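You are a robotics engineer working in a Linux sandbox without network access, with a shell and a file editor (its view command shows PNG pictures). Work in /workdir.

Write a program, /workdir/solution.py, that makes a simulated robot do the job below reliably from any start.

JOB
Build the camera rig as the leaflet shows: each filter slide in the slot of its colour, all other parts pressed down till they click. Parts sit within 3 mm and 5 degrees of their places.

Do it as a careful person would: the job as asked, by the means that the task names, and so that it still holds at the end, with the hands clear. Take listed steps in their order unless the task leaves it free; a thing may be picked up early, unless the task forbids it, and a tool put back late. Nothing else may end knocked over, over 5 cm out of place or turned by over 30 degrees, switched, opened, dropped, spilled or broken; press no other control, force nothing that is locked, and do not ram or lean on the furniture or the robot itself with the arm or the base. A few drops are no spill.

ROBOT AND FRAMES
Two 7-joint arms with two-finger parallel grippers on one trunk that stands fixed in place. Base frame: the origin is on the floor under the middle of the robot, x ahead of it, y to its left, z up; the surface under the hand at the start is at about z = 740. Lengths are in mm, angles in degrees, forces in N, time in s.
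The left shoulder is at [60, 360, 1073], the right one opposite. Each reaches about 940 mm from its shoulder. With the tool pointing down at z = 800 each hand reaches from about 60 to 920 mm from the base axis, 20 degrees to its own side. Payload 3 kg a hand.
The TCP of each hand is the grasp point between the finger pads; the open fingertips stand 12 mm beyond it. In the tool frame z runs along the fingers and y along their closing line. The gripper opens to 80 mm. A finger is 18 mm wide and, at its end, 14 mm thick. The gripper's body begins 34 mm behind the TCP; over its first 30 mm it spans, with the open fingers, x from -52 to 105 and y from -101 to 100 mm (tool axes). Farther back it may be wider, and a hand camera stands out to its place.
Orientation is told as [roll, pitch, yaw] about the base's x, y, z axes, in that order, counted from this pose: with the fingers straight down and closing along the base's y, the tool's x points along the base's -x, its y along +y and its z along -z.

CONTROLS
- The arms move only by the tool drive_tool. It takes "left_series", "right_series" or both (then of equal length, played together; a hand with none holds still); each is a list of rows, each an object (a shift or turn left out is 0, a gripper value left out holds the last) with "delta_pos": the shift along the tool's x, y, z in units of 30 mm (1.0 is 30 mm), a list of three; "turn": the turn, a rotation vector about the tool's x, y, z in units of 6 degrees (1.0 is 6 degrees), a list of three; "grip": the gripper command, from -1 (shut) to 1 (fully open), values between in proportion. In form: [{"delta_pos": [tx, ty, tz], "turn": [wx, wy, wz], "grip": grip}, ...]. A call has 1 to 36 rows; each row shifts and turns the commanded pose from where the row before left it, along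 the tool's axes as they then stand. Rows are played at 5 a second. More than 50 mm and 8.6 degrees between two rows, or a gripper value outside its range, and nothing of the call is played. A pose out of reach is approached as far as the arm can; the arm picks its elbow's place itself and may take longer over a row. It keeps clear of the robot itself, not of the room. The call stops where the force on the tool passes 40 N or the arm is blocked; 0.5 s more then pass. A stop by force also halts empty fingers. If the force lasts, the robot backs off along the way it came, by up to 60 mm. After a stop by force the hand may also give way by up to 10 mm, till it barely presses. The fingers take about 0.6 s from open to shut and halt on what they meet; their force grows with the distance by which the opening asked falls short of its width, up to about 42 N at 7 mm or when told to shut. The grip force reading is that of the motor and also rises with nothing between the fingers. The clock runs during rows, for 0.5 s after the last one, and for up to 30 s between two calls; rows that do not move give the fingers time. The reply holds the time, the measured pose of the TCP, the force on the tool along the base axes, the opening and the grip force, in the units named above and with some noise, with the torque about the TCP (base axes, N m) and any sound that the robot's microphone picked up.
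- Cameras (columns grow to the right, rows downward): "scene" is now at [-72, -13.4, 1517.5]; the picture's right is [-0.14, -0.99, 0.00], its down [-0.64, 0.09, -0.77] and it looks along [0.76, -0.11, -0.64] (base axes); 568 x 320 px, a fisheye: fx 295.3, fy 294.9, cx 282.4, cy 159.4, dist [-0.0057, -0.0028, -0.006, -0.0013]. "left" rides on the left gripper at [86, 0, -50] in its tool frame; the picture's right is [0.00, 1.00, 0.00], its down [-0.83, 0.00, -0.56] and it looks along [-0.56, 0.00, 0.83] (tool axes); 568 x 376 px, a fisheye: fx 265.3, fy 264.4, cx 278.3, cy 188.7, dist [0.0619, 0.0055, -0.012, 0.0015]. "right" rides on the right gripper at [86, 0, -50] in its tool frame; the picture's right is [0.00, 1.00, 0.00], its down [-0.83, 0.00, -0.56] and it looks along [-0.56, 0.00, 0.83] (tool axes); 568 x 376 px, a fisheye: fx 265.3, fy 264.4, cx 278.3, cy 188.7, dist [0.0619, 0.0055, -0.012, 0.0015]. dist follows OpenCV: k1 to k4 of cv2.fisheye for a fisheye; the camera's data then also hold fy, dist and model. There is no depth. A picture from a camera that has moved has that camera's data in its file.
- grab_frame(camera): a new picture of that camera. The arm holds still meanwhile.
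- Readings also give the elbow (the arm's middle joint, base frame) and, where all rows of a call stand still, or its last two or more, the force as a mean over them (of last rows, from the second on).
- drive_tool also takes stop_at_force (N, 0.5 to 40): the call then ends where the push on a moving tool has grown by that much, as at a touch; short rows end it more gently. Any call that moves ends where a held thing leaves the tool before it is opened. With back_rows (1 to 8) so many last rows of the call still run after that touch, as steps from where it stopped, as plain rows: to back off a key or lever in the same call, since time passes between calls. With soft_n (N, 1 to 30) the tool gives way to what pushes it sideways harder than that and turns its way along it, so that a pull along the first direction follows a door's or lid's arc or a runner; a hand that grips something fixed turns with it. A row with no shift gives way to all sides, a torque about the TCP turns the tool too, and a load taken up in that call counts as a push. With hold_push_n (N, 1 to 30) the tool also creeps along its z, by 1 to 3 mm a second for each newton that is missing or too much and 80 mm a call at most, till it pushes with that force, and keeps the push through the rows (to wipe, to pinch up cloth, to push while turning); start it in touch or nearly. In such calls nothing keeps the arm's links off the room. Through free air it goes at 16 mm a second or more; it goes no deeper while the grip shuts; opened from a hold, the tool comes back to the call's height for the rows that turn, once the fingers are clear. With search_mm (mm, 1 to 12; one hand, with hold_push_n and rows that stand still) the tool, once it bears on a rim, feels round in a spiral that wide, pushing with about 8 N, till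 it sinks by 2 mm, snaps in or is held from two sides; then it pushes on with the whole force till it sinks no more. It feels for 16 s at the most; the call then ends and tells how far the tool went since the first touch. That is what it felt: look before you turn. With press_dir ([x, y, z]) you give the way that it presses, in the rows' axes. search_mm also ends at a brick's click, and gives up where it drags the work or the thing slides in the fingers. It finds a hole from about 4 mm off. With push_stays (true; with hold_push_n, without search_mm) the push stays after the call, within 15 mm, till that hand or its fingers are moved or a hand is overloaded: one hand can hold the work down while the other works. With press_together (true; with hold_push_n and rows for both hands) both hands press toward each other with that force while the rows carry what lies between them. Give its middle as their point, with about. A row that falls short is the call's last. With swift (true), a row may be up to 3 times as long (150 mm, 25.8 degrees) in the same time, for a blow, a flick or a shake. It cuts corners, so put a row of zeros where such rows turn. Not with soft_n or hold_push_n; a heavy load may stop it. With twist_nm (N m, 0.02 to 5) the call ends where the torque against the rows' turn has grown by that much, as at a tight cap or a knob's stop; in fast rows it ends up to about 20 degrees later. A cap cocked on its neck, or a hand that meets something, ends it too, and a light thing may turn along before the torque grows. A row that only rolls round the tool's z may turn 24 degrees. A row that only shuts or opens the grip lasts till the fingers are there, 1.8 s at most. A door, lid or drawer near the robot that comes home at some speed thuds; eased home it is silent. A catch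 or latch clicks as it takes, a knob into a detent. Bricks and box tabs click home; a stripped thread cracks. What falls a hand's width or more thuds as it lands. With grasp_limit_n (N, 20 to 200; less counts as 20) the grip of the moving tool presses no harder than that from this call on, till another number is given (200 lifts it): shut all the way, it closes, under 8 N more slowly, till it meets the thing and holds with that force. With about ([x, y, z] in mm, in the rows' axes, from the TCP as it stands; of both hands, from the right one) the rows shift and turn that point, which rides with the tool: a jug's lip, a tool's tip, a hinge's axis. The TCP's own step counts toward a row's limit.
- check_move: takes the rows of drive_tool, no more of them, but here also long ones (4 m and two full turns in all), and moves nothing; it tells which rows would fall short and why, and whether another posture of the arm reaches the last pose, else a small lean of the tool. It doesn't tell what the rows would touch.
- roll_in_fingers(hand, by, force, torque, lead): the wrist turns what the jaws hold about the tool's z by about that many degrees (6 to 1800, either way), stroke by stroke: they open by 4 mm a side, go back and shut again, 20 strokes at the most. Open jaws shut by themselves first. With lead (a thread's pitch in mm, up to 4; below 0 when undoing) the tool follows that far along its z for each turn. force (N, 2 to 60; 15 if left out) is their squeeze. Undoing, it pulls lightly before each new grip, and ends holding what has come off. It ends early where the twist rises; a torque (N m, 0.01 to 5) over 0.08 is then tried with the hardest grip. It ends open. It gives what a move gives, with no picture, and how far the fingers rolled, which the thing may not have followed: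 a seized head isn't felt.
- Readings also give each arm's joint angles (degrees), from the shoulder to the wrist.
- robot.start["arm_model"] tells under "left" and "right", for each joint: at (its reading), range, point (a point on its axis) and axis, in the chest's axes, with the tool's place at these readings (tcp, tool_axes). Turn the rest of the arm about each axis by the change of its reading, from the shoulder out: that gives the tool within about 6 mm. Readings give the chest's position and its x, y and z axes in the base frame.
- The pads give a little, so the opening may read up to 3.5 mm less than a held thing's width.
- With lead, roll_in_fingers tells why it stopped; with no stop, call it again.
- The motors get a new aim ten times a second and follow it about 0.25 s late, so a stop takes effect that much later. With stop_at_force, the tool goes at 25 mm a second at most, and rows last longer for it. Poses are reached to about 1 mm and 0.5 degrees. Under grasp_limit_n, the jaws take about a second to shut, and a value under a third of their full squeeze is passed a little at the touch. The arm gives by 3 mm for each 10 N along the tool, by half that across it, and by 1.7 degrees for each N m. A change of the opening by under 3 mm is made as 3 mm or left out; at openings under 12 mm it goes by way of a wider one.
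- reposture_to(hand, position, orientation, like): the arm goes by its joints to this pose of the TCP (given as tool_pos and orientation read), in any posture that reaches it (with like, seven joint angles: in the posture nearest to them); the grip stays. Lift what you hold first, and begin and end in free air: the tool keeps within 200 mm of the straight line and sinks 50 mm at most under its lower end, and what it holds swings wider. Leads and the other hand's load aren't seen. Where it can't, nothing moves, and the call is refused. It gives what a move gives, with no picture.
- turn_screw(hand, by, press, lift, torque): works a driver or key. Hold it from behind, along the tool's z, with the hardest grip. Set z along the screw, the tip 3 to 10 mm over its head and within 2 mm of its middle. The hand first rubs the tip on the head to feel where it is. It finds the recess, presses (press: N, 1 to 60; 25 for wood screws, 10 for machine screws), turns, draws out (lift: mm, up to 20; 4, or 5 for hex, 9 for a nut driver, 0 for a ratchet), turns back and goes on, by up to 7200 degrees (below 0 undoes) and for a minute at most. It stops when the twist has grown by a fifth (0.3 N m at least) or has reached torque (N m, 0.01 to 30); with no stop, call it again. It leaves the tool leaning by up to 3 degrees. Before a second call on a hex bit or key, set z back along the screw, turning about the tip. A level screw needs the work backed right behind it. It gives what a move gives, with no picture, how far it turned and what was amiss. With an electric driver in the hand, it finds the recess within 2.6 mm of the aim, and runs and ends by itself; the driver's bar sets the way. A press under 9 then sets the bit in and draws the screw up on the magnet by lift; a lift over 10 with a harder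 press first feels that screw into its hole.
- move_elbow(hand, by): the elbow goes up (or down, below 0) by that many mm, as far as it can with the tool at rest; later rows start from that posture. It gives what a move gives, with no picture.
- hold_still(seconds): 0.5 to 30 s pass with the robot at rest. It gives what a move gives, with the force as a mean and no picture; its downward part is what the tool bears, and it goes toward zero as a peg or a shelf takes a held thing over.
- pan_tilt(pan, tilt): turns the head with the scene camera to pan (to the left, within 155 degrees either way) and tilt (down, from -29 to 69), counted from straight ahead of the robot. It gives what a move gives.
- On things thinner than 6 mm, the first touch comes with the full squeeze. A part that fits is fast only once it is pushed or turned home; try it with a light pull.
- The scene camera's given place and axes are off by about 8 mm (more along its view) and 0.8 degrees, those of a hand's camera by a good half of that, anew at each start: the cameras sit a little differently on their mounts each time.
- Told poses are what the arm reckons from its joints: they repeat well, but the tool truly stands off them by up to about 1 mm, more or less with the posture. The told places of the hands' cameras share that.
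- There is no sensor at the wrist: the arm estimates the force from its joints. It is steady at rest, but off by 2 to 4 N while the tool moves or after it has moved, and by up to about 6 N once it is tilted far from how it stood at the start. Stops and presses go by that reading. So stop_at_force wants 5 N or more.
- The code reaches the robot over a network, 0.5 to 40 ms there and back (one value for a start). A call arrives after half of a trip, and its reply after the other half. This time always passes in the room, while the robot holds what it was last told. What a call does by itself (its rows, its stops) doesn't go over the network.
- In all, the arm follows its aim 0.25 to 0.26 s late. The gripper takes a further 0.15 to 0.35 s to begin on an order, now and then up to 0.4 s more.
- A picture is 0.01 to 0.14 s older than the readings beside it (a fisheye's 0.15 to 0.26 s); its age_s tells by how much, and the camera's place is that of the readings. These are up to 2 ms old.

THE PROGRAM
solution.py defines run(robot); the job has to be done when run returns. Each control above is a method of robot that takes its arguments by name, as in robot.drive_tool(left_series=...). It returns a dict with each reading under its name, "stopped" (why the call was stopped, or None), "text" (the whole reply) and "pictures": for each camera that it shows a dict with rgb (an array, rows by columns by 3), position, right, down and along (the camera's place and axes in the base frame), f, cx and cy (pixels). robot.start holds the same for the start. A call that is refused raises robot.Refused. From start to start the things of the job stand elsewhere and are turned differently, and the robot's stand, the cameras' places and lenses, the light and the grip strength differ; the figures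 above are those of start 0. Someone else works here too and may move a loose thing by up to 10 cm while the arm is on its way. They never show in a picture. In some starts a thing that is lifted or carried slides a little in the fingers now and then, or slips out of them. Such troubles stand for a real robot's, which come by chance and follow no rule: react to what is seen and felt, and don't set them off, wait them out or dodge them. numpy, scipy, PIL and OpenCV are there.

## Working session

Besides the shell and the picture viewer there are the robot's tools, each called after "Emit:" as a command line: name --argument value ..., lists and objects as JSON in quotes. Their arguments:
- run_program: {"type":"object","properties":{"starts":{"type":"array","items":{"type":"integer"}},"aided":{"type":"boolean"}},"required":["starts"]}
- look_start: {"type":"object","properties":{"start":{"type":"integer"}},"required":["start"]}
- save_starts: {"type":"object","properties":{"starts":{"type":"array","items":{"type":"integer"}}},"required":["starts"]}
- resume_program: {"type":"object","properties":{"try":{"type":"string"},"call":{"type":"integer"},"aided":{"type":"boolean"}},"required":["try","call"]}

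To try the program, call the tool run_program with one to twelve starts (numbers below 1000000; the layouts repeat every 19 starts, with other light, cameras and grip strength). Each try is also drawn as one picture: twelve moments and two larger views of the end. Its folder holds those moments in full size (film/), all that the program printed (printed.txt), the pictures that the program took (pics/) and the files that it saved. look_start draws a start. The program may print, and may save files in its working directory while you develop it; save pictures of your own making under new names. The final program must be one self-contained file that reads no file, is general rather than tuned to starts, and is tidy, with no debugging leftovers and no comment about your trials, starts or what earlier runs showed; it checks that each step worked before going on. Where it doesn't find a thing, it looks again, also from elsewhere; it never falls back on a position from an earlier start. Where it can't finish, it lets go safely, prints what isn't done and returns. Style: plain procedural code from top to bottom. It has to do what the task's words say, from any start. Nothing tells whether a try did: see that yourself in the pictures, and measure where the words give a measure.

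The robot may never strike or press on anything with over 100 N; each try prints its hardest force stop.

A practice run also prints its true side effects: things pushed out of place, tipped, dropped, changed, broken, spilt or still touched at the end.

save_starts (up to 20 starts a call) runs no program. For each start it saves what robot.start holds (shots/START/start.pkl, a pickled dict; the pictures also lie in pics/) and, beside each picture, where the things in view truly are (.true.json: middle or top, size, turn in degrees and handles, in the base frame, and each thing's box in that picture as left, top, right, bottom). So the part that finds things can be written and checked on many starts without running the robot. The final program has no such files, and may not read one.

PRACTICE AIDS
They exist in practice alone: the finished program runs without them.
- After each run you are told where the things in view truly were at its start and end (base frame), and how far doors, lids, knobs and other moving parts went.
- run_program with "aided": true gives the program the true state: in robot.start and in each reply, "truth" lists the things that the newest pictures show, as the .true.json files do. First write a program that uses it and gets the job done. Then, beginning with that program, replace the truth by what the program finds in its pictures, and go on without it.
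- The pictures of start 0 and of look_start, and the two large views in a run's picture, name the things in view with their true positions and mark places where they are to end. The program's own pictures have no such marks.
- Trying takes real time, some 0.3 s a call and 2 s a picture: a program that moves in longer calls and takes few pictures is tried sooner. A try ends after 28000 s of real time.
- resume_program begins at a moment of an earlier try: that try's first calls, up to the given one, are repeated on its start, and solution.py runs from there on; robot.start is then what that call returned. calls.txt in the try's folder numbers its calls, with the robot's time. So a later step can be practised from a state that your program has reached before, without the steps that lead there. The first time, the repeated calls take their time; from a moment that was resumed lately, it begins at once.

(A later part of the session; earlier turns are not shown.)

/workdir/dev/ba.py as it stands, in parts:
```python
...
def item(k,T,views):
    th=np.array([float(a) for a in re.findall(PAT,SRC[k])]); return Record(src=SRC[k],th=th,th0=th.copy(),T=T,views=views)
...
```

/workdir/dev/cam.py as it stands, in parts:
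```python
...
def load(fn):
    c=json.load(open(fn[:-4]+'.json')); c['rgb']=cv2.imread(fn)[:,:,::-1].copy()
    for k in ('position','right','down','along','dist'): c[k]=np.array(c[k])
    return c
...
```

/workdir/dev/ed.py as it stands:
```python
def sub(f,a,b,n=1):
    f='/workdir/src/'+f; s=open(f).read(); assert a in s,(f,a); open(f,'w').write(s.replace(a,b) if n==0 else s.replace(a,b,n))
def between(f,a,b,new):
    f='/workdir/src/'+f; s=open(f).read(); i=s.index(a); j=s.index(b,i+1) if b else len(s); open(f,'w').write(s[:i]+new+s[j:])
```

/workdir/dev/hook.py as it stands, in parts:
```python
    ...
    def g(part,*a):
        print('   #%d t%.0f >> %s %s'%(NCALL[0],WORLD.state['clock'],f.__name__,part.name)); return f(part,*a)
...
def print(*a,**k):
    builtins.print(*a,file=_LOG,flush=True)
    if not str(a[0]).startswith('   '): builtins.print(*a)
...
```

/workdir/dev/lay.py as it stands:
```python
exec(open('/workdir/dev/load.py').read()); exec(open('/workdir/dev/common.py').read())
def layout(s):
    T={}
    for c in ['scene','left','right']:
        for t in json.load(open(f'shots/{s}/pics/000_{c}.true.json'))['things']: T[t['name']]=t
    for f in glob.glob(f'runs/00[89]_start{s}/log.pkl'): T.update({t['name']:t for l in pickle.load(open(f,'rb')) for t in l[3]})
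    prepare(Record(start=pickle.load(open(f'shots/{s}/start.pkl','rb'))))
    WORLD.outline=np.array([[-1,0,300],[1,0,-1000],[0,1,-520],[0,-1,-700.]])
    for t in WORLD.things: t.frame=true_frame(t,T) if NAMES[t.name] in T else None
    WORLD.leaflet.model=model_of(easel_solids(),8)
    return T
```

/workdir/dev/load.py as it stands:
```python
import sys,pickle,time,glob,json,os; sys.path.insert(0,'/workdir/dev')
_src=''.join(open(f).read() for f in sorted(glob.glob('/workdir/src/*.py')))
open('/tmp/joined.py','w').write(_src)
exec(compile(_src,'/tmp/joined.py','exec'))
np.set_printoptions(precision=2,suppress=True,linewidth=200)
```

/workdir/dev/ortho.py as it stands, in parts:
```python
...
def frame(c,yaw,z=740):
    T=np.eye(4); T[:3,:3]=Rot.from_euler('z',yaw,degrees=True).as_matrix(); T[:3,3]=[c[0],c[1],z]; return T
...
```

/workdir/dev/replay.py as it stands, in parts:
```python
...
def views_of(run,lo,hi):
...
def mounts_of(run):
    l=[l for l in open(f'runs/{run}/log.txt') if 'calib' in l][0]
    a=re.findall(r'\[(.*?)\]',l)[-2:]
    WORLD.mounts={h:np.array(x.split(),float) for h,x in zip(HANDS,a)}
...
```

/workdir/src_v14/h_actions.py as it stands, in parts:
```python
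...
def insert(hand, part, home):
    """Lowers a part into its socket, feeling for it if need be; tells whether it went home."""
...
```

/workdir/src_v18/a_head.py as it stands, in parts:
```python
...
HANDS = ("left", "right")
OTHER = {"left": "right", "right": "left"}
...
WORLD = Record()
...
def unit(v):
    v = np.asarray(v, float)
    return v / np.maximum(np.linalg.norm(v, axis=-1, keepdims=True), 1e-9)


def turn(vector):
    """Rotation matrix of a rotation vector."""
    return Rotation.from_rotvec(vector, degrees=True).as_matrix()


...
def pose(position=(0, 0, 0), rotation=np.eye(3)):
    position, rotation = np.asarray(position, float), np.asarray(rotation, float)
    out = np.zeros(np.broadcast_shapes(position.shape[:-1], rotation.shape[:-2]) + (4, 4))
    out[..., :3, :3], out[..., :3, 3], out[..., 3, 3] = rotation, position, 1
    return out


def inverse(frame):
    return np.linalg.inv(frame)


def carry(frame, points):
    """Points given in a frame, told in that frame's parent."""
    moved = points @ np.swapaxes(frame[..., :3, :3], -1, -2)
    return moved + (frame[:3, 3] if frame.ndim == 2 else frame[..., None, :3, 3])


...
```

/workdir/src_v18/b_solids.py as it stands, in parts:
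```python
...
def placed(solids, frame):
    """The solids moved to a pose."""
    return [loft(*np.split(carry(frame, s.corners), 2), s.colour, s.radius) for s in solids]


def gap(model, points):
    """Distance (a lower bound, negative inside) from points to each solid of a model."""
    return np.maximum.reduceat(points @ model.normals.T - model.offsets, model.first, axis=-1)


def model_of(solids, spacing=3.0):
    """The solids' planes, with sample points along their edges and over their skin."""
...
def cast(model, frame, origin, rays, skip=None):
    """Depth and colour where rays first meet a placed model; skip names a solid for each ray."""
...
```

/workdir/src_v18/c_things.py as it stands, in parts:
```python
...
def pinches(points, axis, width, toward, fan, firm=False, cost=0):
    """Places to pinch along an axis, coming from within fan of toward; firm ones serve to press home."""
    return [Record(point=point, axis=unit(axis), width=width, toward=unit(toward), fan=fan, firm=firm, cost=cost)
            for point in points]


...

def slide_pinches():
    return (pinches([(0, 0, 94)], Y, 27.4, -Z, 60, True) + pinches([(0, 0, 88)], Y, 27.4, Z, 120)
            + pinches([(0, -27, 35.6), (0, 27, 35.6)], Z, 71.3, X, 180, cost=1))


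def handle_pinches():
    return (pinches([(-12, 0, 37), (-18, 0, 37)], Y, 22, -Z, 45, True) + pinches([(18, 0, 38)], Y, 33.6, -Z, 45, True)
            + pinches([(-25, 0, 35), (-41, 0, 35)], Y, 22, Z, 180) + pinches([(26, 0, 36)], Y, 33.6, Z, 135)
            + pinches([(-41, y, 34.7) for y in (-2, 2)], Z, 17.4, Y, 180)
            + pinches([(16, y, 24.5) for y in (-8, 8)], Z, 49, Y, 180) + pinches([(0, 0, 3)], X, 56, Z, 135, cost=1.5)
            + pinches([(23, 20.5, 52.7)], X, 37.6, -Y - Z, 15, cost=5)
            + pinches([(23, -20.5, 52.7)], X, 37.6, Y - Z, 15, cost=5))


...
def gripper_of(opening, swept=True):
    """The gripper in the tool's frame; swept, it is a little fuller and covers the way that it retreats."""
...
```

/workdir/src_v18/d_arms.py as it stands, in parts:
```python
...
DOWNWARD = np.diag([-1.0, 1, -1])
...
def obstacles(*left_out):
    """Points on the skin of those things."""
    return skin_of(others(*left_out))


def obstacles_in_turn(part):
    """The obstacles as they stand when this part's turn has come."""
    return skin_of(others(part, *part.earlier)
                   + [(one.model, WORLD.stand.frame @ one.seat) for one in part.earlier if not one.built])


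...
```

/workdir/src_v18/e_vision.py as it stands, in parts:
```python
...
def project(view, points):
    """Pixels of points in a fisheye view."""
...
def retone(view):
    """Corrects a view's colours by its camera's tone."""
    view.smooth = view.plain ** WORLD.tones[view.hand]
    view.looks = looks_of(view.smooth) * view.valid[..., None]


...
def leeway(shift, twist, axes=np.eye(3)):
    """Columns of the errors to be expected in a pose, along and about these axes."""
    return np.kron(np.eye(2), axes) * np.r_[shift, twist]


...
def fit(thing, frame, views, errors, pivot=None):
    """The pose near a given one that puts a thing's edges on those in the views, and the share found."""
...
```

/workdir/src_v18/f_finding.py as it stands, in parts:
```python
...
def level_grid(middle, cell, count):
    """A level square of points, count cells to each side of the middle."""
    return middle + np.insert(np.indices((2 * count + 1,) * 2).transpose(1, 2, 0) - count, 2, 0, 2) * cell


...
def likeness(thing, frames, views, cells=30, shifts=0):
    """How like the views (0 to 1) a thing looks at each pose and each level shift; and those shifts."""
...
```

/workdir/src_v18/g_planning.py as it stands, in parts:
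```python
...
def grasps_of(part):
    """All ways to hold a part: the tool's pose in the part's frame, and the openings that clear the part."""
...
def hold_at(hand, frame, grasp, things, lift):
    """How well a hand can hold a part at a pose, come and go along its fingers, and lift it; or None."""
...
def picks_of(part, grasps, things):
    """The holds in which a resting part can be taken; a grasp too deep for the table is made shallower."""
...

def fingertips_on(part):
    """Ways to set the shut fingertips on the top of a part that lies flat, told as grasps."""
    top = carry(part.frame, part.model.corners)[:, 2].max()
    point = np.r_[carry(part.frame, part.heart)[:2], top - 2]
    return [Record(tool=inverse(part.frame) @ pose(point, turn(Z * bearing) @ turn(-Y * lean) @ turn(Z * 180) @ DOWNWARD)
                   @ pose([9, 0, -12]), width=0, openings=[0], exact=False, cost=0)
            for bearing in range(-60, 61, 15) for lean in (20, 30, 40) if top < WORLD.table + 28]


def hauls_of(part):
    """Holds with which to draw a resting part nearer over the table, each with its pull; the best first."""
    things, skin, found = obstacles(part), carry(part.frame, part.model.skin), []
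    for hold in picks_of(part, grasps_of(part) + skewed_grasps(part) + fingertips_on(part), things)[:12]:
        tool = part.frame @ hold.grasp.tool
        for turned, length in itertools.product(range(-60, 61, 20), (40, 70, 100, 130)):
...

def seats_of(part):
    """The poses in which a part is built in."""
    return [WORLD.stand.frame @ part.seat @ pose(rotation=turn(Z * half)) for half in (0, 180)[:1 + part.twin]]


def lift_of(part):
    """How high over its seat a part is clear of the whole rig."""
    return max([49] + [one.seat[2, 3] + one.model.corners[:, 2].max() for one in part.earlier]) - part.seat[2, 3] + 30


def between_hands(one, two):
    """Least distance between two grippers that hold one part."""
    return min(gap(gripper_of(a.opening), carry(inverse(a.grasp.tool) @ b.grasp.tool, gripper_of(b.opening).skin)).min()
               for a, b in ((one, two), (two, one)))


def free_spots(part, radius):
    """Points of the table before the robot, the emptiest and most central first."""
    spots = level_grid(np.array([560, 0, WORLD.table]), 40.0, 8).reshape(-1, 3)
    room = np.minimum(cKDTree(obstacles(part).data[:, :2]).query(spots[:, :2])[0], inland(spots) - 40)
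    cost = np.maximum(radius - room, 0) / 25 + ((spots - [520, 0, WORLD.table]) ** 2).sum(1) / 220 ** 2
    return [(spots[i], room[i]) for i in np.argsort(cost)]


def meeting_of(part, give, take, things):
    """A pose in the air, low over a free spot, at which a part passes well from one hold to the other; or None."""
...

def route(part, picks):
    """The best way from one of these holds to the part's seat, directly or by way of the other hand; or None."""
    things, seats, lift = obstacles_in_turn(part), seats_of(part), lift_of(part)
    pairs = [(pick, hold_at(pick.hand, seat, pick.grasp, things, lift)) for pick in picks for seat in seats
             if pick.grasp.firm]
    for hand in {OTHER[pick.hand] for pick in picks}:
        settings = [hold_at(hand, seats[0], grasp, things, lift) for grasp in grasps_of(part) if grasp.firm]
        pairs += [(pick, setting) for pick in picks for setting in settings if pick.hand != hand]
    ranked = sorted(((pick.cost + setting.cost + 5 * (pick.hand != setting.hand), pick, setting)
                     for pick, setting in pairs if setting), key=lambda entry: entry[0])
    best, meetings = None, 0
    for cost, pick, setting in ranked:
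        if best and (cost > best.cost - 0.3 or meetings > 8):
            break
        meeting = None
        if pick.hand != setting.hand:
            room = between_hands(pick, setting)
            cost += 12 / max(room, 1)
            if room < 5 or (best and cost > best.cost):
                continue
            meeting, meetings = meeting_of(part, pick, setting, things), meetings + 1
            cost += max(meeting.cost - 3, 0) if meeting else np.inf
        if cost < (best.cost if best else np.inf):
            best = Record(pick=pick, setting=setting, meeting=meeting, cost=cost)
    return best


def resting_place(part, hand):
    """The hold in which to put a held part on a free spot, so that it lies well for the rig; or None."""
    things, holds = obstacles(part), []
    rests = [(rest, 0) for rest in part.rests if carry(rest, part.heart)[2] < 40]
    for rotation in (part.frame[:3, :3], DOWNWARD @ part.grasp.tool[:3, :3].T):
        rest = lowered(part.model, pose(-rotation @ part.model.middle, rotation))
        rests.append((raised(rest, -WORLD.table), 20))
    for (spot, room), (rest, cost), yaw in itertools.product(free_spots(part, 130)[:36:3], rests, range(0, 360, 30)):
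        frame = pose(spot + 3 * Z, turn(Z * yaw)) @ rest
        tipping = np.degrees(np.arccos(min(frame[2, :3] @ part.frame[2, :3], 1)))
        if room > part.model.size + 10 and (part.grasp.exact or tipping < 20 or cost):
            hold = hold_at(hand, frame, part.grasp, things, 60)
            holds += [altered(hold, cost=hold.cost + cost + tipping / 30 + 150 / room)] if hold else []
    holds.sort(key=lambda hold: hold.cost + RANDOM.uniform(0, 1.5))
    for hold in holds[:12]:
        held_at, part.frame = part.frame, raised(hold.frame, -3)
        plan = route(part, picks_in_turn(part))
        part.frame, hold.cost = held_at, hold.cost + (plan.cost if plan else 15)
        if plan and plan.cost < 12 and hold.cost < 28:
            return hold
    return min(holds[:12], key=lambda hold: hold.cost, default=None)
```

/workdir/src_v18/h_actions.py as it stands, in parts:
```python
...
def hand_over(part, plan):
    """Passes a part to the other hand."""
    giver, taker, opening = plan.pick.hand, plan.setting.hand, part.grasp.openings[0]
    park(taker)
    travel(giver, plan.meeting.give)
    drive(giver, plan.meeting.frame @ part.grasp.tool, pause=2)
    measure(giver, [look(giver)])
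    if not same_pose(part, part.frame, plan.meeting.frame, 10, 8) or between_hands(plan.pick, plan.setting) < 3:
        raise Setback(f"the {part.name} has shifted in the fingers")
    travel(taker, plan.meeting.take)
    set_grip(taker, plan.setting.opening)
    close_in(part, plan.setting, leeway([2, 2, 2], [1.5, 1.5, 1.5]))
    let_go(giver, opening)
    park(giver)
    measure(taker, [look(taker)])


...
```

```bash
cd /workdir; cat dev/common.py; grep -h "find battery\|find monitor\|find matte" runs/018*/log.txt | grep " 1 places" | cut -c1-120 | awk '{print $3,$5,$6,$NF}' | sort | column -c 200 | head -40
cat > /tmp/v1.py <<'EOF'
exec(open('/workdir/dev/replay.py').read())
layout(7); run='018_start26'; mounts_of(run)
V=views_of(run,285,304)
ims=[]
for v in V:
    c=project(v,np.array([761,212,758.])).astype(int)
    im=np.clip(v.plain*230,0,255).astype(np.uint8); im=np.pad(im,((80,80),(80,80),(0,0)))[c[1]:c[1]+160,c[0]:c[0]+160]
    ims.append(cv2.resize(im,None,fx=2.4,fy=2.4,interpolation=cv2.INTER_CUBIC))
cv2.imwrite('/workdir/dev/a.png',np.hstack(ims)[:,:,::-1])
EOF
python3 /tmp/v1.py
```

```text
NAMES={'stand':'camera table stand','camera':'box camera','battery':'block battery','matte box':'matte box','blue slide':'blue filter slide','orange slide':'orange filter slide','handle':'carrying handle','monitor':'field monitor','holder':'slotted holder','leaflet':'leaflet'}
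def overlay(v,things,s=2):
    im=(255*np.clip(v.smooth*0.85,0,1)**0.7*(0.6+0.4*v.valid[...,None])).astype(np.uint8)
    im=cv2.resize(im,None,fx=s,fy=s,interpolation=cv2.INTER_CUBIC)
    for t in things:
        if t.frame is None: continue
        e=visible_edges(t.model,t.frame,v,others(t))
        if not len(e.pixels): continue
        _,q=nearest_peak(*edge_peaks(v,e,4),np.zeros(len(e.pixels)),1)
        for p,g in zip(e.pixels,q): cv2.circle(im,tuple(np.round(((p+.5)*s-.5)*16).astype(int)),10,(0,255,0) if g>0.4 else (255,0,0),-1,cv2.LINE_AA,4)
    return im[::-1,::-1]
def sheet(ims,cols,fn):
    ims=list(ims)
    while len(ims)%cols: ims.append(ims[0]*0)
    cv2.imwrite(fn,np.vstack([np.hstack(ims[i:i+cols]) for i in range(0,len(ims),cols)])[:,:,::-1])
def true_frame(t,T):
    tr=T[NAMES[t.name]]; n=t.name
    R={'camera':turn(X*90),'battery':turn(Y*90),'matte box':turn(-Y*90) if tr['tilt']>45 else np.eye(3),'handle':turn(-Y*5)@turn(X*90),'monitor':turn(X*94)}.get(n,np.eye(3))
    if n=='leaflet': return pose([*tr['centre'][:2],740],turn(Z*tr['yaw']))
    return pose(tr['centre'],turn(Z*tr['yaw'])@R)@pose(-t.model.middle)bash: column: command not found
```

View /workdir/dev/a.png

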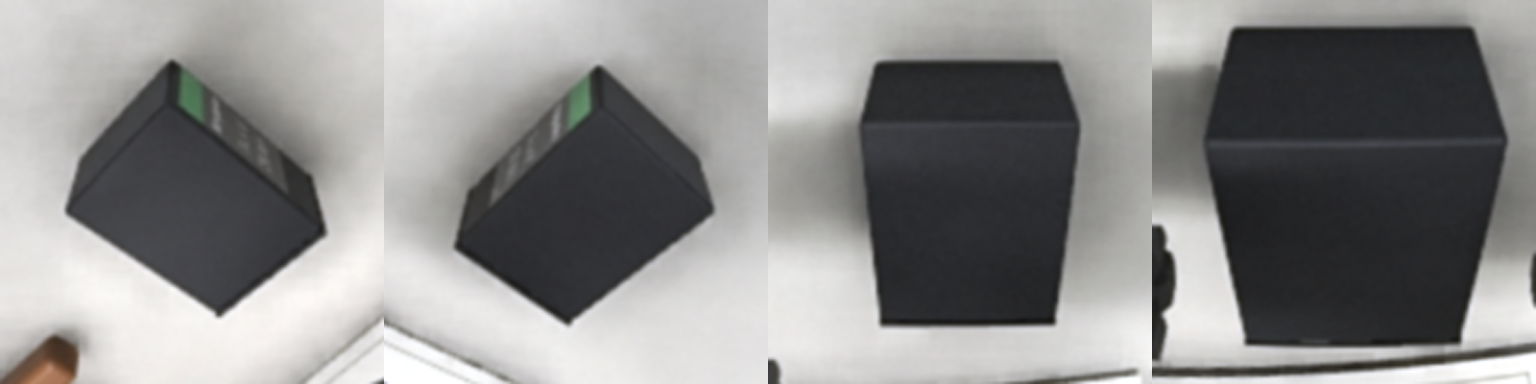

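```bash
cd /workdir; cat > dev/tflip.py <<'EOF'
exec(open('/workdir/dev/replay.py').read())
# cache of close views of first locate of each part
import pickle
out=[]
for run in sys.argv[2:]:
    s=int(run.split('start')[1]); T=layout(s%19); mounts_of(run)
    log=open(f'runs/{run}/log.txt').read()
    for p in WORLD.parts:
        if p.slide or p.frame is None: continue
        m=re.search(r'#(\d+) t\d+ >> locate %s\n(?:.*\n)*?\s+#(\d+) find %s (\w+)'%(p.name,p.name),log)
        if not m or m.group(3)!='True': continue
        V=views_of(run,int(m.group(1))+1,int(m.group(2)))
        for v in V: v.plain=v.plain.astype(np.float16); v.smooth=v.looks=None; v.valid=v.valid>0
        f=p.frame
        out.append((run,s,p.name,V,dict(WORLD.mounts)))
pickle.dump(out,open(sys.argv[1],'wb'))
EOF
export OMP_NUM_THREADS=1 OPENBLAS_NUM_THREADS=1; python3 dev/tflip.py /tmp/fl1.pkl $(ls runs | grep ^017) & python3 dev/tflip.py /tmp/fl2.pkl $(ls runs | grep ^018); wait
cat > dev/tflip2.py <<'EOF'
exec(open('/workdir/dev/replay.py').read())
res={}
for fn in sys.argv[1:]:
  for run,s,name,V,mounts in pickle.load(open(fn,'rb')):
    layout(s%19); p=[q for q in WORLD.parts if q.name==name][0]
    for q in p.earlier: q.frame=None
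    for v in V: v.plain=v.plain.astype(np.float32); v.valid=v.valid.astype(np.float32); retone(v)
    if len(V)<1: continue
    row=[]
    for ax in (0*X,X,Y,Z):
        f=p.frame@pose(p.model.middle,turn(ax*180))@pose(-p.model.middle)
        cell=p.model.size/12
        f,sup=fit(p,f,V,leeway([0.6 * cell, 0.6 * cell, 3], [1.5, 1.5, 5]))
        row.append((likeness(p,[f],V)[0].item(),sup))
    res.setdefault(name,[]).append((run,row))
for name in res:
    for run,row in res[name]: print(name[:7],run,'%.2f %.2f |'%row[0],'  '.join('%+.2f %+.2f'%(a-row[0][0],b-row[0][1]) for a,b in row[1:]))
EOF
python3 dev/tflip2.py /tmp/fl1.pkl > /tmp/o1 & python3 dev/tflip2.py /tmp/fl2.pkl > /tmp/o2; wait; cat /tmp/o1 /tmp/o2 | sort
```

```text
battery 017_start21 0.96 0.48 | -0.00 -0.05  -0.00 -0.05  +0.00 +0.00
battery 017_start22 0.97 0.77 | -0.01 -0.05  -0.01 -0.05  +0.00 -0.00
battery 017_start23 0.98 0.75 | -0.01 -0.07  -0.01 -0.07  +0.00 -0.00
battery 017_start24 0.97 0.58 | -0.01 -0.07  -0.01 -0.07  +0.00 +0.00
battery 017_start25 0.92 0.56 | -0.02 -0.04  -0.02 -0.04  +0.00 +0.00
battery 017_start27 0.94 0.57 | -0.00 -0.06  -0.00 -0.06  -0.00 -0.00
battery 017_start28 0.97 0.57 | -0.01 +0.00  -0.01 +0.00  +0.00 -0.00
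battery 017_start29 0.97 0.59 | -0.01 -0.02  -0.01 -0.02  +0.00 +0.00
battery 017_start31 0.95 0.59 | -0.01 -0.08  -0.01 -0.08  +0.00 -0.00
battery 017_start32 0.97 0.81 | -0.01 -0.09  -0.01 -0.09  +0.00 -0.00
battery 017_start33 0.98 0.78 | -0.01 -0.11  -0.01 -0.11  +0.00 -0.00
battery 018_start20 0.97 0.79 | -0.01 -0.10  -0.01 -0.10  +0.00 +0.00
battery 018_start26 0.97 0.61 | -0.01 -0.00  -0.01 -0.00  +0.00 +0.00
battery 018_start30 0.95 0.56 | -0.01 -0.02  -0.01 -0.02  +0.00 +0.00
battery 018_start34 0.98 0.76 | -0.01 -0.10  -0.01 -0.10  +0.00 +0.00
battery 018_start35 0.97 0.69 | -0.01 +0.04  -0.01 +0.04  +0.00 -0.00
battery 018_start36 0.97 0.55 | -0.01 -0.01  -0.01 -0.01  -0.00 -0.00
battery 018_start37 0.97 0.58 | -0.00 -0.06  -0.00 -0.06  -0.00 +0.00
battery 018_start38 0.98 0.75 | -0.01 +0.01  -0.01 +0.01  +0.00 -0.00
battery 018_start40 0.96 0.56 | -0.00 -0.04  -0.00 -0.04  -0.00 -0.00
battery 018_start44 0.93 0.57 | -0.02 -0.03  -0.02 -0.03  +0.00 -0.00
battery 018_start47 0.97 0.57 | -0.01 +0.01  -0.01 +0.01  -0.00 +0.00
battery 018_start51 0.97 0.74 | -0.01 -0.10  -0.01 -0.10  +0.00 -0.00
camera 017_start19 0.90 0.66 | -0.02 -0.19  -0.16 -0.51  -0.16 -0.49
camera 017_start21 0.86 0.57 | -0.04 -0.15  -0.24 -0.47  -0.24 -0.45
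camera 017_start22 0.92 0.70 | -0.03 -0.24  -0.17 -0.57  -0.18 -0.53
camera 017_start23 0.92 0.57 | -0.01 -0.12  -0.16 -0.46  -0.16 -0.45
camera 017_start24 0.92 0.53 | -0.02 -0.12  -0.17 -0.42  -0.17 -0.40
camera 017_start25 0.90 0.63 | -0.02 -0.20  -0.11 -0.51  -0.11 -0.47
camera 017_start27 0.92 0.60 | -0.02 -0.16  -0.17 -0.47  -0.16 -0.46
camera 017_start28 0.92 0.69 | -0.02 -0.24  -0.19 -0.57  -0.18 -0.52
camera 017_start29 0.94 0.68 | -0.03 -0.20  -0.19 -0.56  -0.18 -0.53
camera 017_start31 0.95 0.72 | -0.03 -0.25  -0.18 -0.58  -0.18 -0.53
camera 017_start32 0.94 0.78 | -0.03 -0.27  -0.19 -0.64  -0.19 -0.59
camera 017_start33 0.92 0.63 | -0.04 -0.16  -0.15 -0.51  -0.14 -0.46
camera 018_start20 0.91 0.68 | -0.02 -0.22  -0.17 -0.54  -0.18 -0.48
camera 018_start26 0.94 0.68 | -0.02 -0.16  -0.20 -0.54  -0.19 -0.53
camera 018_start30 0.93 0.65 | -0.02 -0.20  -0.15 -0.52  -0.15 -0.49
camera 018_start34 0.93 0.58 | -0.03 -0.19  -0.20 -0.46  -0.19 -0.44
camera 018_start35 0.93 0.64 | -0.02 -0.13  -0.21 -0.52  -0.19 -0.51
camera 018_start36 0.95 0.66 | -0.03 -0.22  -0.20 -0.55  -0.18 -0.49
camera 018_start37 0.91 0.68 | -0.02 -0.21  -0.17 -0.54  -0.16 -0.52
camera 018_start38 0.90 0.63 | -0.02 -0.18  -0.17 -0.48  -0.18 -0.47
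camera 018_start40 0.92 0.73 | -0.03 -0.23  -0.19 -0.60  -0.18 -0.56
camera 018_start44 0.94 0.64 | -0.02 -0.23  -0.16 -0.51  -0.16 -0.49
camera 018_start47 0.94 0.69 | -0.03 -0.25  -0.19 -0.56  -0.18 -0.52
camera 018_start51 0.95 0.74 | -0.04 -0.24  -0.19 -0.63  -0.21 -0.58
handle 017_start21 0.91 0.45 | -0.43 -0.31  -0.51 -0.37  -0.37 -0.36
handle 017_start23 0.85 0.54 | -0.37 -0.44  -0.41 -0.43  -0.26 -0.42
handle 017_start24 0.88 0.56 | -0.41 -0.45  -0.45 -0.47  -0.26 -0.44
handle 017_start28 0.89 0.55 | -0.34 -0.37  -0.43 -0.44  -0.31 -0.41
handle 017_start32 0.90 0.58 | -0.42 -0.46  -0.45 -0.49  -0.29 -0.41
handle 018_start20 0.86 0.59 | -0.38 -0.46  -0.44 -0.47  -0.27 -0.42
handle 018_start26 0.89 0.61 | -0.40 -0.46  -0.42 -0.53  -0.32 -0.48
handle 018_start30 0.88 0.59 | -0.38 -0.43  -0.45 -0.45  -0.26 -0.47
handle 018_start35 0.87 0.59 | -0.40 -0.46  -0.44 -0.48  -0.27 -0.47
handle 018_start36 0.90 0.61 | -0.37 -0.45  -0.51 -0.49  -0.33 -0.44
handle 018_start37 0.91 0.58 | -0.46 -0.49  -0.45 -0.52  -0.32 -0.44
handle 018_start38 0.88 0.53 | -0.42 -0.40  -0.41 -0.45  -0.28 -0.36
handle 018_start40 0.89 0.63 | -0.31 -0.44  -0.46 -0.53  -0.32 -0.52
handle 018_start44 0.86 0.52 | -0.36 -0.40  -0.45 -0.43  -0.30 -0.40
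handle 018_start47 0.89 0.56 | -0.29 -0.42  -0.40 -0.43  -0.30 -0.44
handle 018_start51 0.90 0.53 | -0.44 -0.41  -0.47 -0.45  -0.32 -0.40
matte b 017_start21 0.91 0.46 | -0.01 -0.12  -0.09 -0.26  -0.09 -0.24
matte b 017_start22 0.95 0.46 | -0.03 -0.13  -0.13 -0.24  -0.13 -0.24
matte b 017_start23 0.96 0.49 | -0.02 -0.11  -0.14 -0.31  -0.16 -0.29
matte b 017_start24 0.95 0.57 | -0.22 -0.25  -0.32 -0.38  -0.10 -0.31
matte b 017_start25 0.94 0.50 | -0.02 -0.16  -0.12 -0.30  -0.11 -0.21
matte b 017_start27 0.96 0.42 | -0.02 -0.10  -0.16 -0.25  -0.14 -0.20
matte b 017_start28 0.96 0.42 | -0.03 -0.08  -0.13 -0.24  -0.11 -0.23
matte b 017_start29 0.93 0.48 | -0.00 -0.09  -0.12 -0.27  -0.12 -0.27
matte b 017_start31 0.94 0.57 | -0.19 -0.19  -0.29 -0.39  -0.10 -0.36
matte b 017_start32 0.94 0.40 | -0.05 -0.15  -0.10 -0.23  -0.09 -0.23
matte b 017_start33 0.95 0.49 | -0.03 -0.13  -0.14 -0.33  -0.15 -0.27
matte b 018_start20 0.96 0.48 | -0.02 -0.12  -0.16 -0.29  -0.18 -0.24
matte b 018_start26 0.95 0.51 | -0.02 -0.13  -0.14 -0.32  -0.17 -0.30
matte b 018_start30 0.94 0.47 | -0.02 -0.16  -0.13 -0.28  -0.12 -0.26
matte b 018_start34 0.95 0.40 | -0.03 -0.08  -0.17 -0.23  -0.12 -0.20
matte b 018_start35 0.97 0.51 | -0.03 -0.14  -0.13 -0.30  -0.13 -0.32
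matte b 018_start36 0.93 0.48 | -0.01 -0.14  -0.13 -0.31  -0.17 -0.26
matte b 018_start37 0.96 0.44 | -0.03 -0.13  -0.14 -0.29  -0.13 -0.26
matte b 018_start38 0.92 0.44 | -0.01 -0.12  -0.09 -0.23  -0.14 -0.25
matte b 018_start40 0.92 0.46 | -0.01 -0.10  -0.10 -0.25  -0.11 -0.26
matte b 018_start44 0.95 0.49 | -0.02 -0.14  -0.13 -0.28  -0.11 -0.26
matte b 018_start47 0.96 0.48 | -0.03 -0.13  -0.14 -0.32  -0.12 -0.28
matte b 018_start51 0.94 0.35 | -0.04 -0.12  -0.11 -0.17  -0.08 -0.18
monitor 017_start23 0.97 0.74 | -0.22 -0.30  -0.03 -0.17  -0.19 -0.18
monitor 017_start24 0.97 0.72 | -0.22 -0.28  -0.02 -0.15  -0.20 -0.19
monitor 017_start32 0.97 0.68 | -0.21 -0.27  -0.11 -0.42  -0.19 -0.18
monitor 018_start20 0.98 0.72 | -0.22 -0.27  -0.02 -0.15  -0.20 -0.19
monitor 018_start26 0.97 0.83 | -0.23 -0.53  -0.02 -0.14  -0.20 -0.20
monitor 018_start30 0.96 0.65 | -0.21 -0.25  -0.11 -0.42  -0.19 -0.17
monitor 018_start34 0.97 0.67 | -0.21 -0.25  -0.07 -0.39  -0.20 -0.17
monitor 018_start35 0.97 0.69 | -0.22 -0.26  -0.08 -0.39  -0.20 -0.15
monitor 018_start36 0.97 0.65 | -0.22 -0.26  -0.02 -0.12  -0.20 -0.18
monitor 018_start37 0.97 0.63 | -0.22 -0.24  -0.11 -0.34  -0.20 -0.16
monitor 018_start40 0.95 0.59 | -0.20 -0.22  -0.02 -0.08  -0.19 -0.16
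monitor 018_start44 0.97 0.53 | -0.20 -0.16  -0.02 -0.07  -0.19 -0.11
monitor 018_start47 0.97 0.69 | -0.21 -0.25  -0.08 -0.40  -0.20 -0.19
monitor 018_start51 0.96 0.47 | -0.27 -0.32  -0.02 -0.07  -0.19 -0.11
```

```bash
cd /workdir; cat > /tmp/t6.py <<'EOF'
exec(open('/workdir/dev/lay.py').read())
layout(15)
p=WORLD.parts[4]
for q in p.earlier:
    WORLD.stand.model = model_of(WORLD.stand.model.solids + placed(q.model.solids, q.seat), 4); q.built=True; q.frame=None
d=lambda h:'%s %s %s o%d c%.1f'%(h.hand,h.grasp.tool[:3,3].round(),h.grasp.tool[:3,2].round(1),h.opening,h.cost)
print(len(grasps_of(p)),[ (g.tool[:3,3].round(),g.tool[:3,2].round(1),round(g.cost,1)) for g in grasps_of(p) if g.width>50][:12])
for pos,yaw in (((520,200),0),((520,200),90),((633,-620),31),((400,160),-150)):
    p.frame=pose([*pos,740],turn(Z*yaw))@p.rests[0]
    P=picks_of(p,grasps_of(p),obstacles(p)); print(pos,yaw,len(P)); 
    for h in P[:8]: print('  ',d(h))
    r=route(p,P); print(*(['cost %.1f'%r.cost,d(r.pick),'->',d(r.setting),'room %.0f'%between_hands(r.pick,r.setting) if r.meeting else ''] if r else ['NONE']))
EOF
python3 /tmp/t6.py
```

```text
54 [(array([  0., -27.,  36.]), array([1., 0., 0.]), np.float64(1.5)), (array([ -1., -30.,  36.]), array([0.3, 1. , 0. ]), np.float64(2.0)), (array([ -0., -30.,  36.]), array([0., 1., 0.]), np.float64(2.0)), (array([  1., -30.,  36.]), array([-0.3,  1. ,  0. ]), np.float64(2.0)), (array([  0., -27.,  36.]), array([-1.,  0.,  0.]), np.float64(1.5)), (array([  0., -27.,  36.]), array([1., 0., 0.]), np.float64(1.5)), (array([ -1., -30.,  36.]), array([0.3, 1. , 0. ]), np.float64(2.0)), (array([ -0., -30.,  36.]), array([0., 1., 0.]), np.float64(2.0)), (array([  1., -30.,  36.]), array([-0.3,  1. ,  0. ]), np.float64(2.0)), (array([  0., -27.,  36.]),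 array([-1.,  0.,  0.]), np.float64(1.5)), (array([ 1., 30., 36.]), array([-0.3, -1. ,  0. ]), np.float64(2.0)), (array([-0., 30., 36.]), array([ 0., -1.,  0.]), np.float64(2.0))]
(520, 200) 0 12
   left [10.  0. 88.] [-1.  0.  0.] o49 c5.2
   left [10.  0. 88.] [-1.  0.  0.] o49 c5.7
   left [ 10. -27.  36.] [-1.  0.  0.] o80 c6.1
   left [10. 27. 36.] [-1.  0.  0.] o80 c6.1
   right [10.  0. 88.] [-1.  0.  0.] o49 c6.2
   left [10. 27. 36.] [-1.  0.  0.] o80 c6.3
   right [10.  0. 88.] [-1.  0.  0.] o49 c6.4
   left [ 10. -27.  36.] [-1.  0.  0.] o80 c6.5
NONE
(520, 200) 90 12
   left [10.  0. 88.] [-1.  0.  0.] o49 c5.3
   left [10.  0. 88.] [-1.  0.  0.] o49 c5.8
   left [ 10. -27.  36.] [-1.  0.  0.] o80 c6.0
   left [10. 27. 36.] [-1.  0.  0.] o80 c6.0
   right [10.  0. 88.] [-1.  0.  0.] o49 c6.0
   left [10. 27. 36.] [-1.  0.  0.] o80 c6.5
   left [ 10. -27.  36.] [-1.  0.  0.] o80 c6.5
   right [10. 27. 36.] [-1.  0.  0.] o80 c7.3
NONE
(633, -620) 31 6
   right [10.  0. 88.] [-1.  0.  0.] o49 c5.5
   right [10.  0. 88.] [-1.  0.  0.] o49 c5.9
   right [10. 27. 36.] [-1.  0.  0.] o80 c6.2
   right [ 10. -27.  36.] [-1.  0.  0.] o80 c6.4
   right [10. 27. 36.] [-1.  0.  0.] o80 c6.6
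   right [ 10. -27.  36.] [-1.  0.  0.] o80 c6.8
NONE
(400, 160) -150 12
   left [10.  0. 88.] [-1.  0.  0.] o49 c5.6
   right [10.  0. 88.] [-1.  0.  0.] o49 c5.9
   left [10.  0. 88.] [-1.  0.  0.] o49 c5.9
   right [10.  0. 88.] [-1.  0.  0.] o49 c6.2
   right [10. 27. 36.] [-1.  0.  0.] o80 c6.4
   left [10. 27. 36.] [-1.  0.  0.] o80 c6.4
   right [ 10. -27.  36.] [-1.  0.  0.] o80 c6.6
   left [10. 27. 36.] [-1.  0.  0.] o80 c7.1
NONE
```

```bash
cd /workdir; cat > /tmp/e11.py <<'EOF'
import sys; sys.path.insert(0,'/workdir/dev')
from ed import *
between('g_planning.py','def route(','def resting_place(','''def passing(part, gives, takes, things, best=None):
    """The best way to pass a part from one of these holds to one of those, if it beats the best so far."""
    pairs = [(give.cost + take.cost + 5, give, take) for give in gives for take in takes if give.hand != take.hand]
    meetings = 0
    for cost, give, take in sorted(pairs, key=lambda pair: pair[0]):
        if meetings > (8 if best else 30) or (best and cost > best.cost - 0.3):
            break
        cost += crowding(give, take)
        if cost < (best.cost if best else np.inf):
            meeting, meetings = meeting_of(part, give, take, things), meetings + 1
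            cost += max(meeting.cost - 3, 0) if meeting else np.inf
        if cost < (best.cost if best else np.inf):
            best = Record(pick=give, next=take, meeting=meeting, cost=cost)
    return best


def route(part, picks):
    """The best way from one of these holds to the part's seat, or None.

    It leads there directly, or by way of the other hand, or else by way of the other hand and back.
    """
    if not picks:
        return None
    things, seats, lift = obstacles_in_turn(part), seats_of(part), lift_of(part)
    pairs = [(pick, hold_at(pick.hand, seat, pick.grasp, things, lift)) for pick in picks for seat in seats
             if pick.grasp.firm]
    best = min((Record(pick=pick, next=setting, meeting=None, cost=pick.cost + setting.cost)
                for pick, setting in pairs if setting), key=lambda plan: plan.cost, default=None)
    settings = [hold_at(hand, seats[0], grasp, things, lift) for hand in HANDS for grasp in grasps_of(part) if grasp.firm]
    settings = sorted(filter(None, settings), key=lambda hold: hold.cost)
    best = passing(part, picks, settings, things, best)
    if best:
        return best
    relays = [Record(hand=hand, grasp=grasp, opening=grasp.openings[0])
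              for hand in {OTHER[pick.hand] for pick in picks} for grasp in grasps_of(part)]
    for relay in relays:
        onward = [setting for setting in settings if setting.hand != relay.hand][:6]
        relay.cost = relay.grasp.cost + 5 + min((one.cost + crowding(relay, one) for one in onward), default=np.inf)
    return passing(part, picks[:8], [relay for relay in relays if relay.cost < 20], things)


''')
between('g_planning.py','def between_hands(','def free_spots(','''def between_hands(one, two):
    """Least distance between two grippers that hold one part."""
    return min(gap(gripper_of(a.opening), carry(inverse(a.grasp.tool) @ b.grasp.tool, gripper_of(b.opening).skin)).min()
               for a, b in ((one, two), (two, one)))


def crowding(one, two):
    """The cost of two holds on one part being near to each other."""
    room = between_hands(one, two)
    return 12 / room if room >= 5 else np.inf


''')
for f in ('h_actions.py','i_run.py'): sub(f,'plan.setting','plan.next',0)
sub('../dev/hook.py','r.setting','r.next',0); sub('../dev/tplan.py','r.setting','r.next',0)
between('c_things.py','def slide_pinches(','def handle_pinches(','''def slide_pinches():
    return (pinches([(0, 0, 94)], Y, 27.4, -Z, 60, True) + pinches([(0, 0, 88)], Y, 27.4, Z, 120)
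            + pinches([(0, -36, 12)], X, 6, Y, 45) + pinches([(0, 36, 12)], X, 6, -Y, 45))


''')
between('g_planning.py','def fingertips_on(','def seats_of(','''def fingertips_on(part):
    """Ways to set the shut fingertips on the top of a part that lies low, told as grasps."""
    above = level_grid(carry(part.frame, part.heart), 4.0, 12).reshape(-1, 3)
    eye = above.mean(0) + 5000 * Z
    tops = eye + unit(above - eye) * np.minimum(cast(part.model, part.frame, eye, unit(above - eye))[0], 6000)[:, None]
    crown = tops[tops[:, 2] > tops[:, 2].max() - 3]
    point = crown.mean(0) if np.linalg.norm(crown - crown.mean(0), axis=1).min() < 4 else crown[len(crown) // 4]
    turns = [turn(Z * bearing) @ turn(-Y * lean) @ turn(Z * roll) @ DOWNWARD
             for bearing in range(-90, 91, 15) for lean in (5, 20, 30, 40) for roll in (180, 0)]
    return [Record(tool=inverse(part.frame) @ pose(point, rotation) @ pose([9 * np.sign(-rotation[2, 0]), 0, 12]).clip(-99)
                   , width=0, openings=[0], exact=False, cost=0) for rotation in turns if point[2] < WORLD.table + 60]


''')
EOF
sed -n '/^def fingertips_on/,/^def seats_of/p' src/g_planning.py > /tmp/old_haul.txt; cat /tmp/old_haul.txt | head -12; python3 - <<'EOF'
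import numpy as np
from scipy.spatial.transform import Rotation
t=lambda v:Rotation.from_rotvec(v,degrees=True).as_matrix()
X,Y,Z=np.eye(3); D=np.diag([-1.,1,-1])
for roll in (180,0): print((t(-Y*30)@t(Z*roll)@D).round(2))
EOF
```

```text
def fingertips_on(part):
    """Ways to set the shut fingertips on the top of a part that lies flat, told as grasps."""
    top = carry(part.frame, part.model.corners)[:, 2].max()
    point = np.r_[carry(part.frame, part.heart)[:2], top - 2]
    return [Record(tool=inverse(part.frame) @ pose(point, turn(Z * bearing) @ turn(-Y * lean) @ turn(Z * 180) @ DOWNWARD)
                   @ pose([9, 0, -12]), width=0, openings=[0], exact=False, cost=0)
            for bearing in range(-60, 61, 15) for lean in (20, 30, 40) if top < WORLD.table + 28]


def hauls_of(part):
    """Holds with which to draw a resting part nearer over the table, each with its pull; the best first."""
    things, skin, found = obstacles(part), carry(part.frame, part.model.skin), []
[[ 0.87 -0.    0.5 ]
 [-0.   -1.    0.  ]
 [ 0.5  -0.   -0.87]]
[[-0.87  0.    0.5 ]
 [ 0.    1.    0.  ]
 [-0.5   0.   -0.87]]
```

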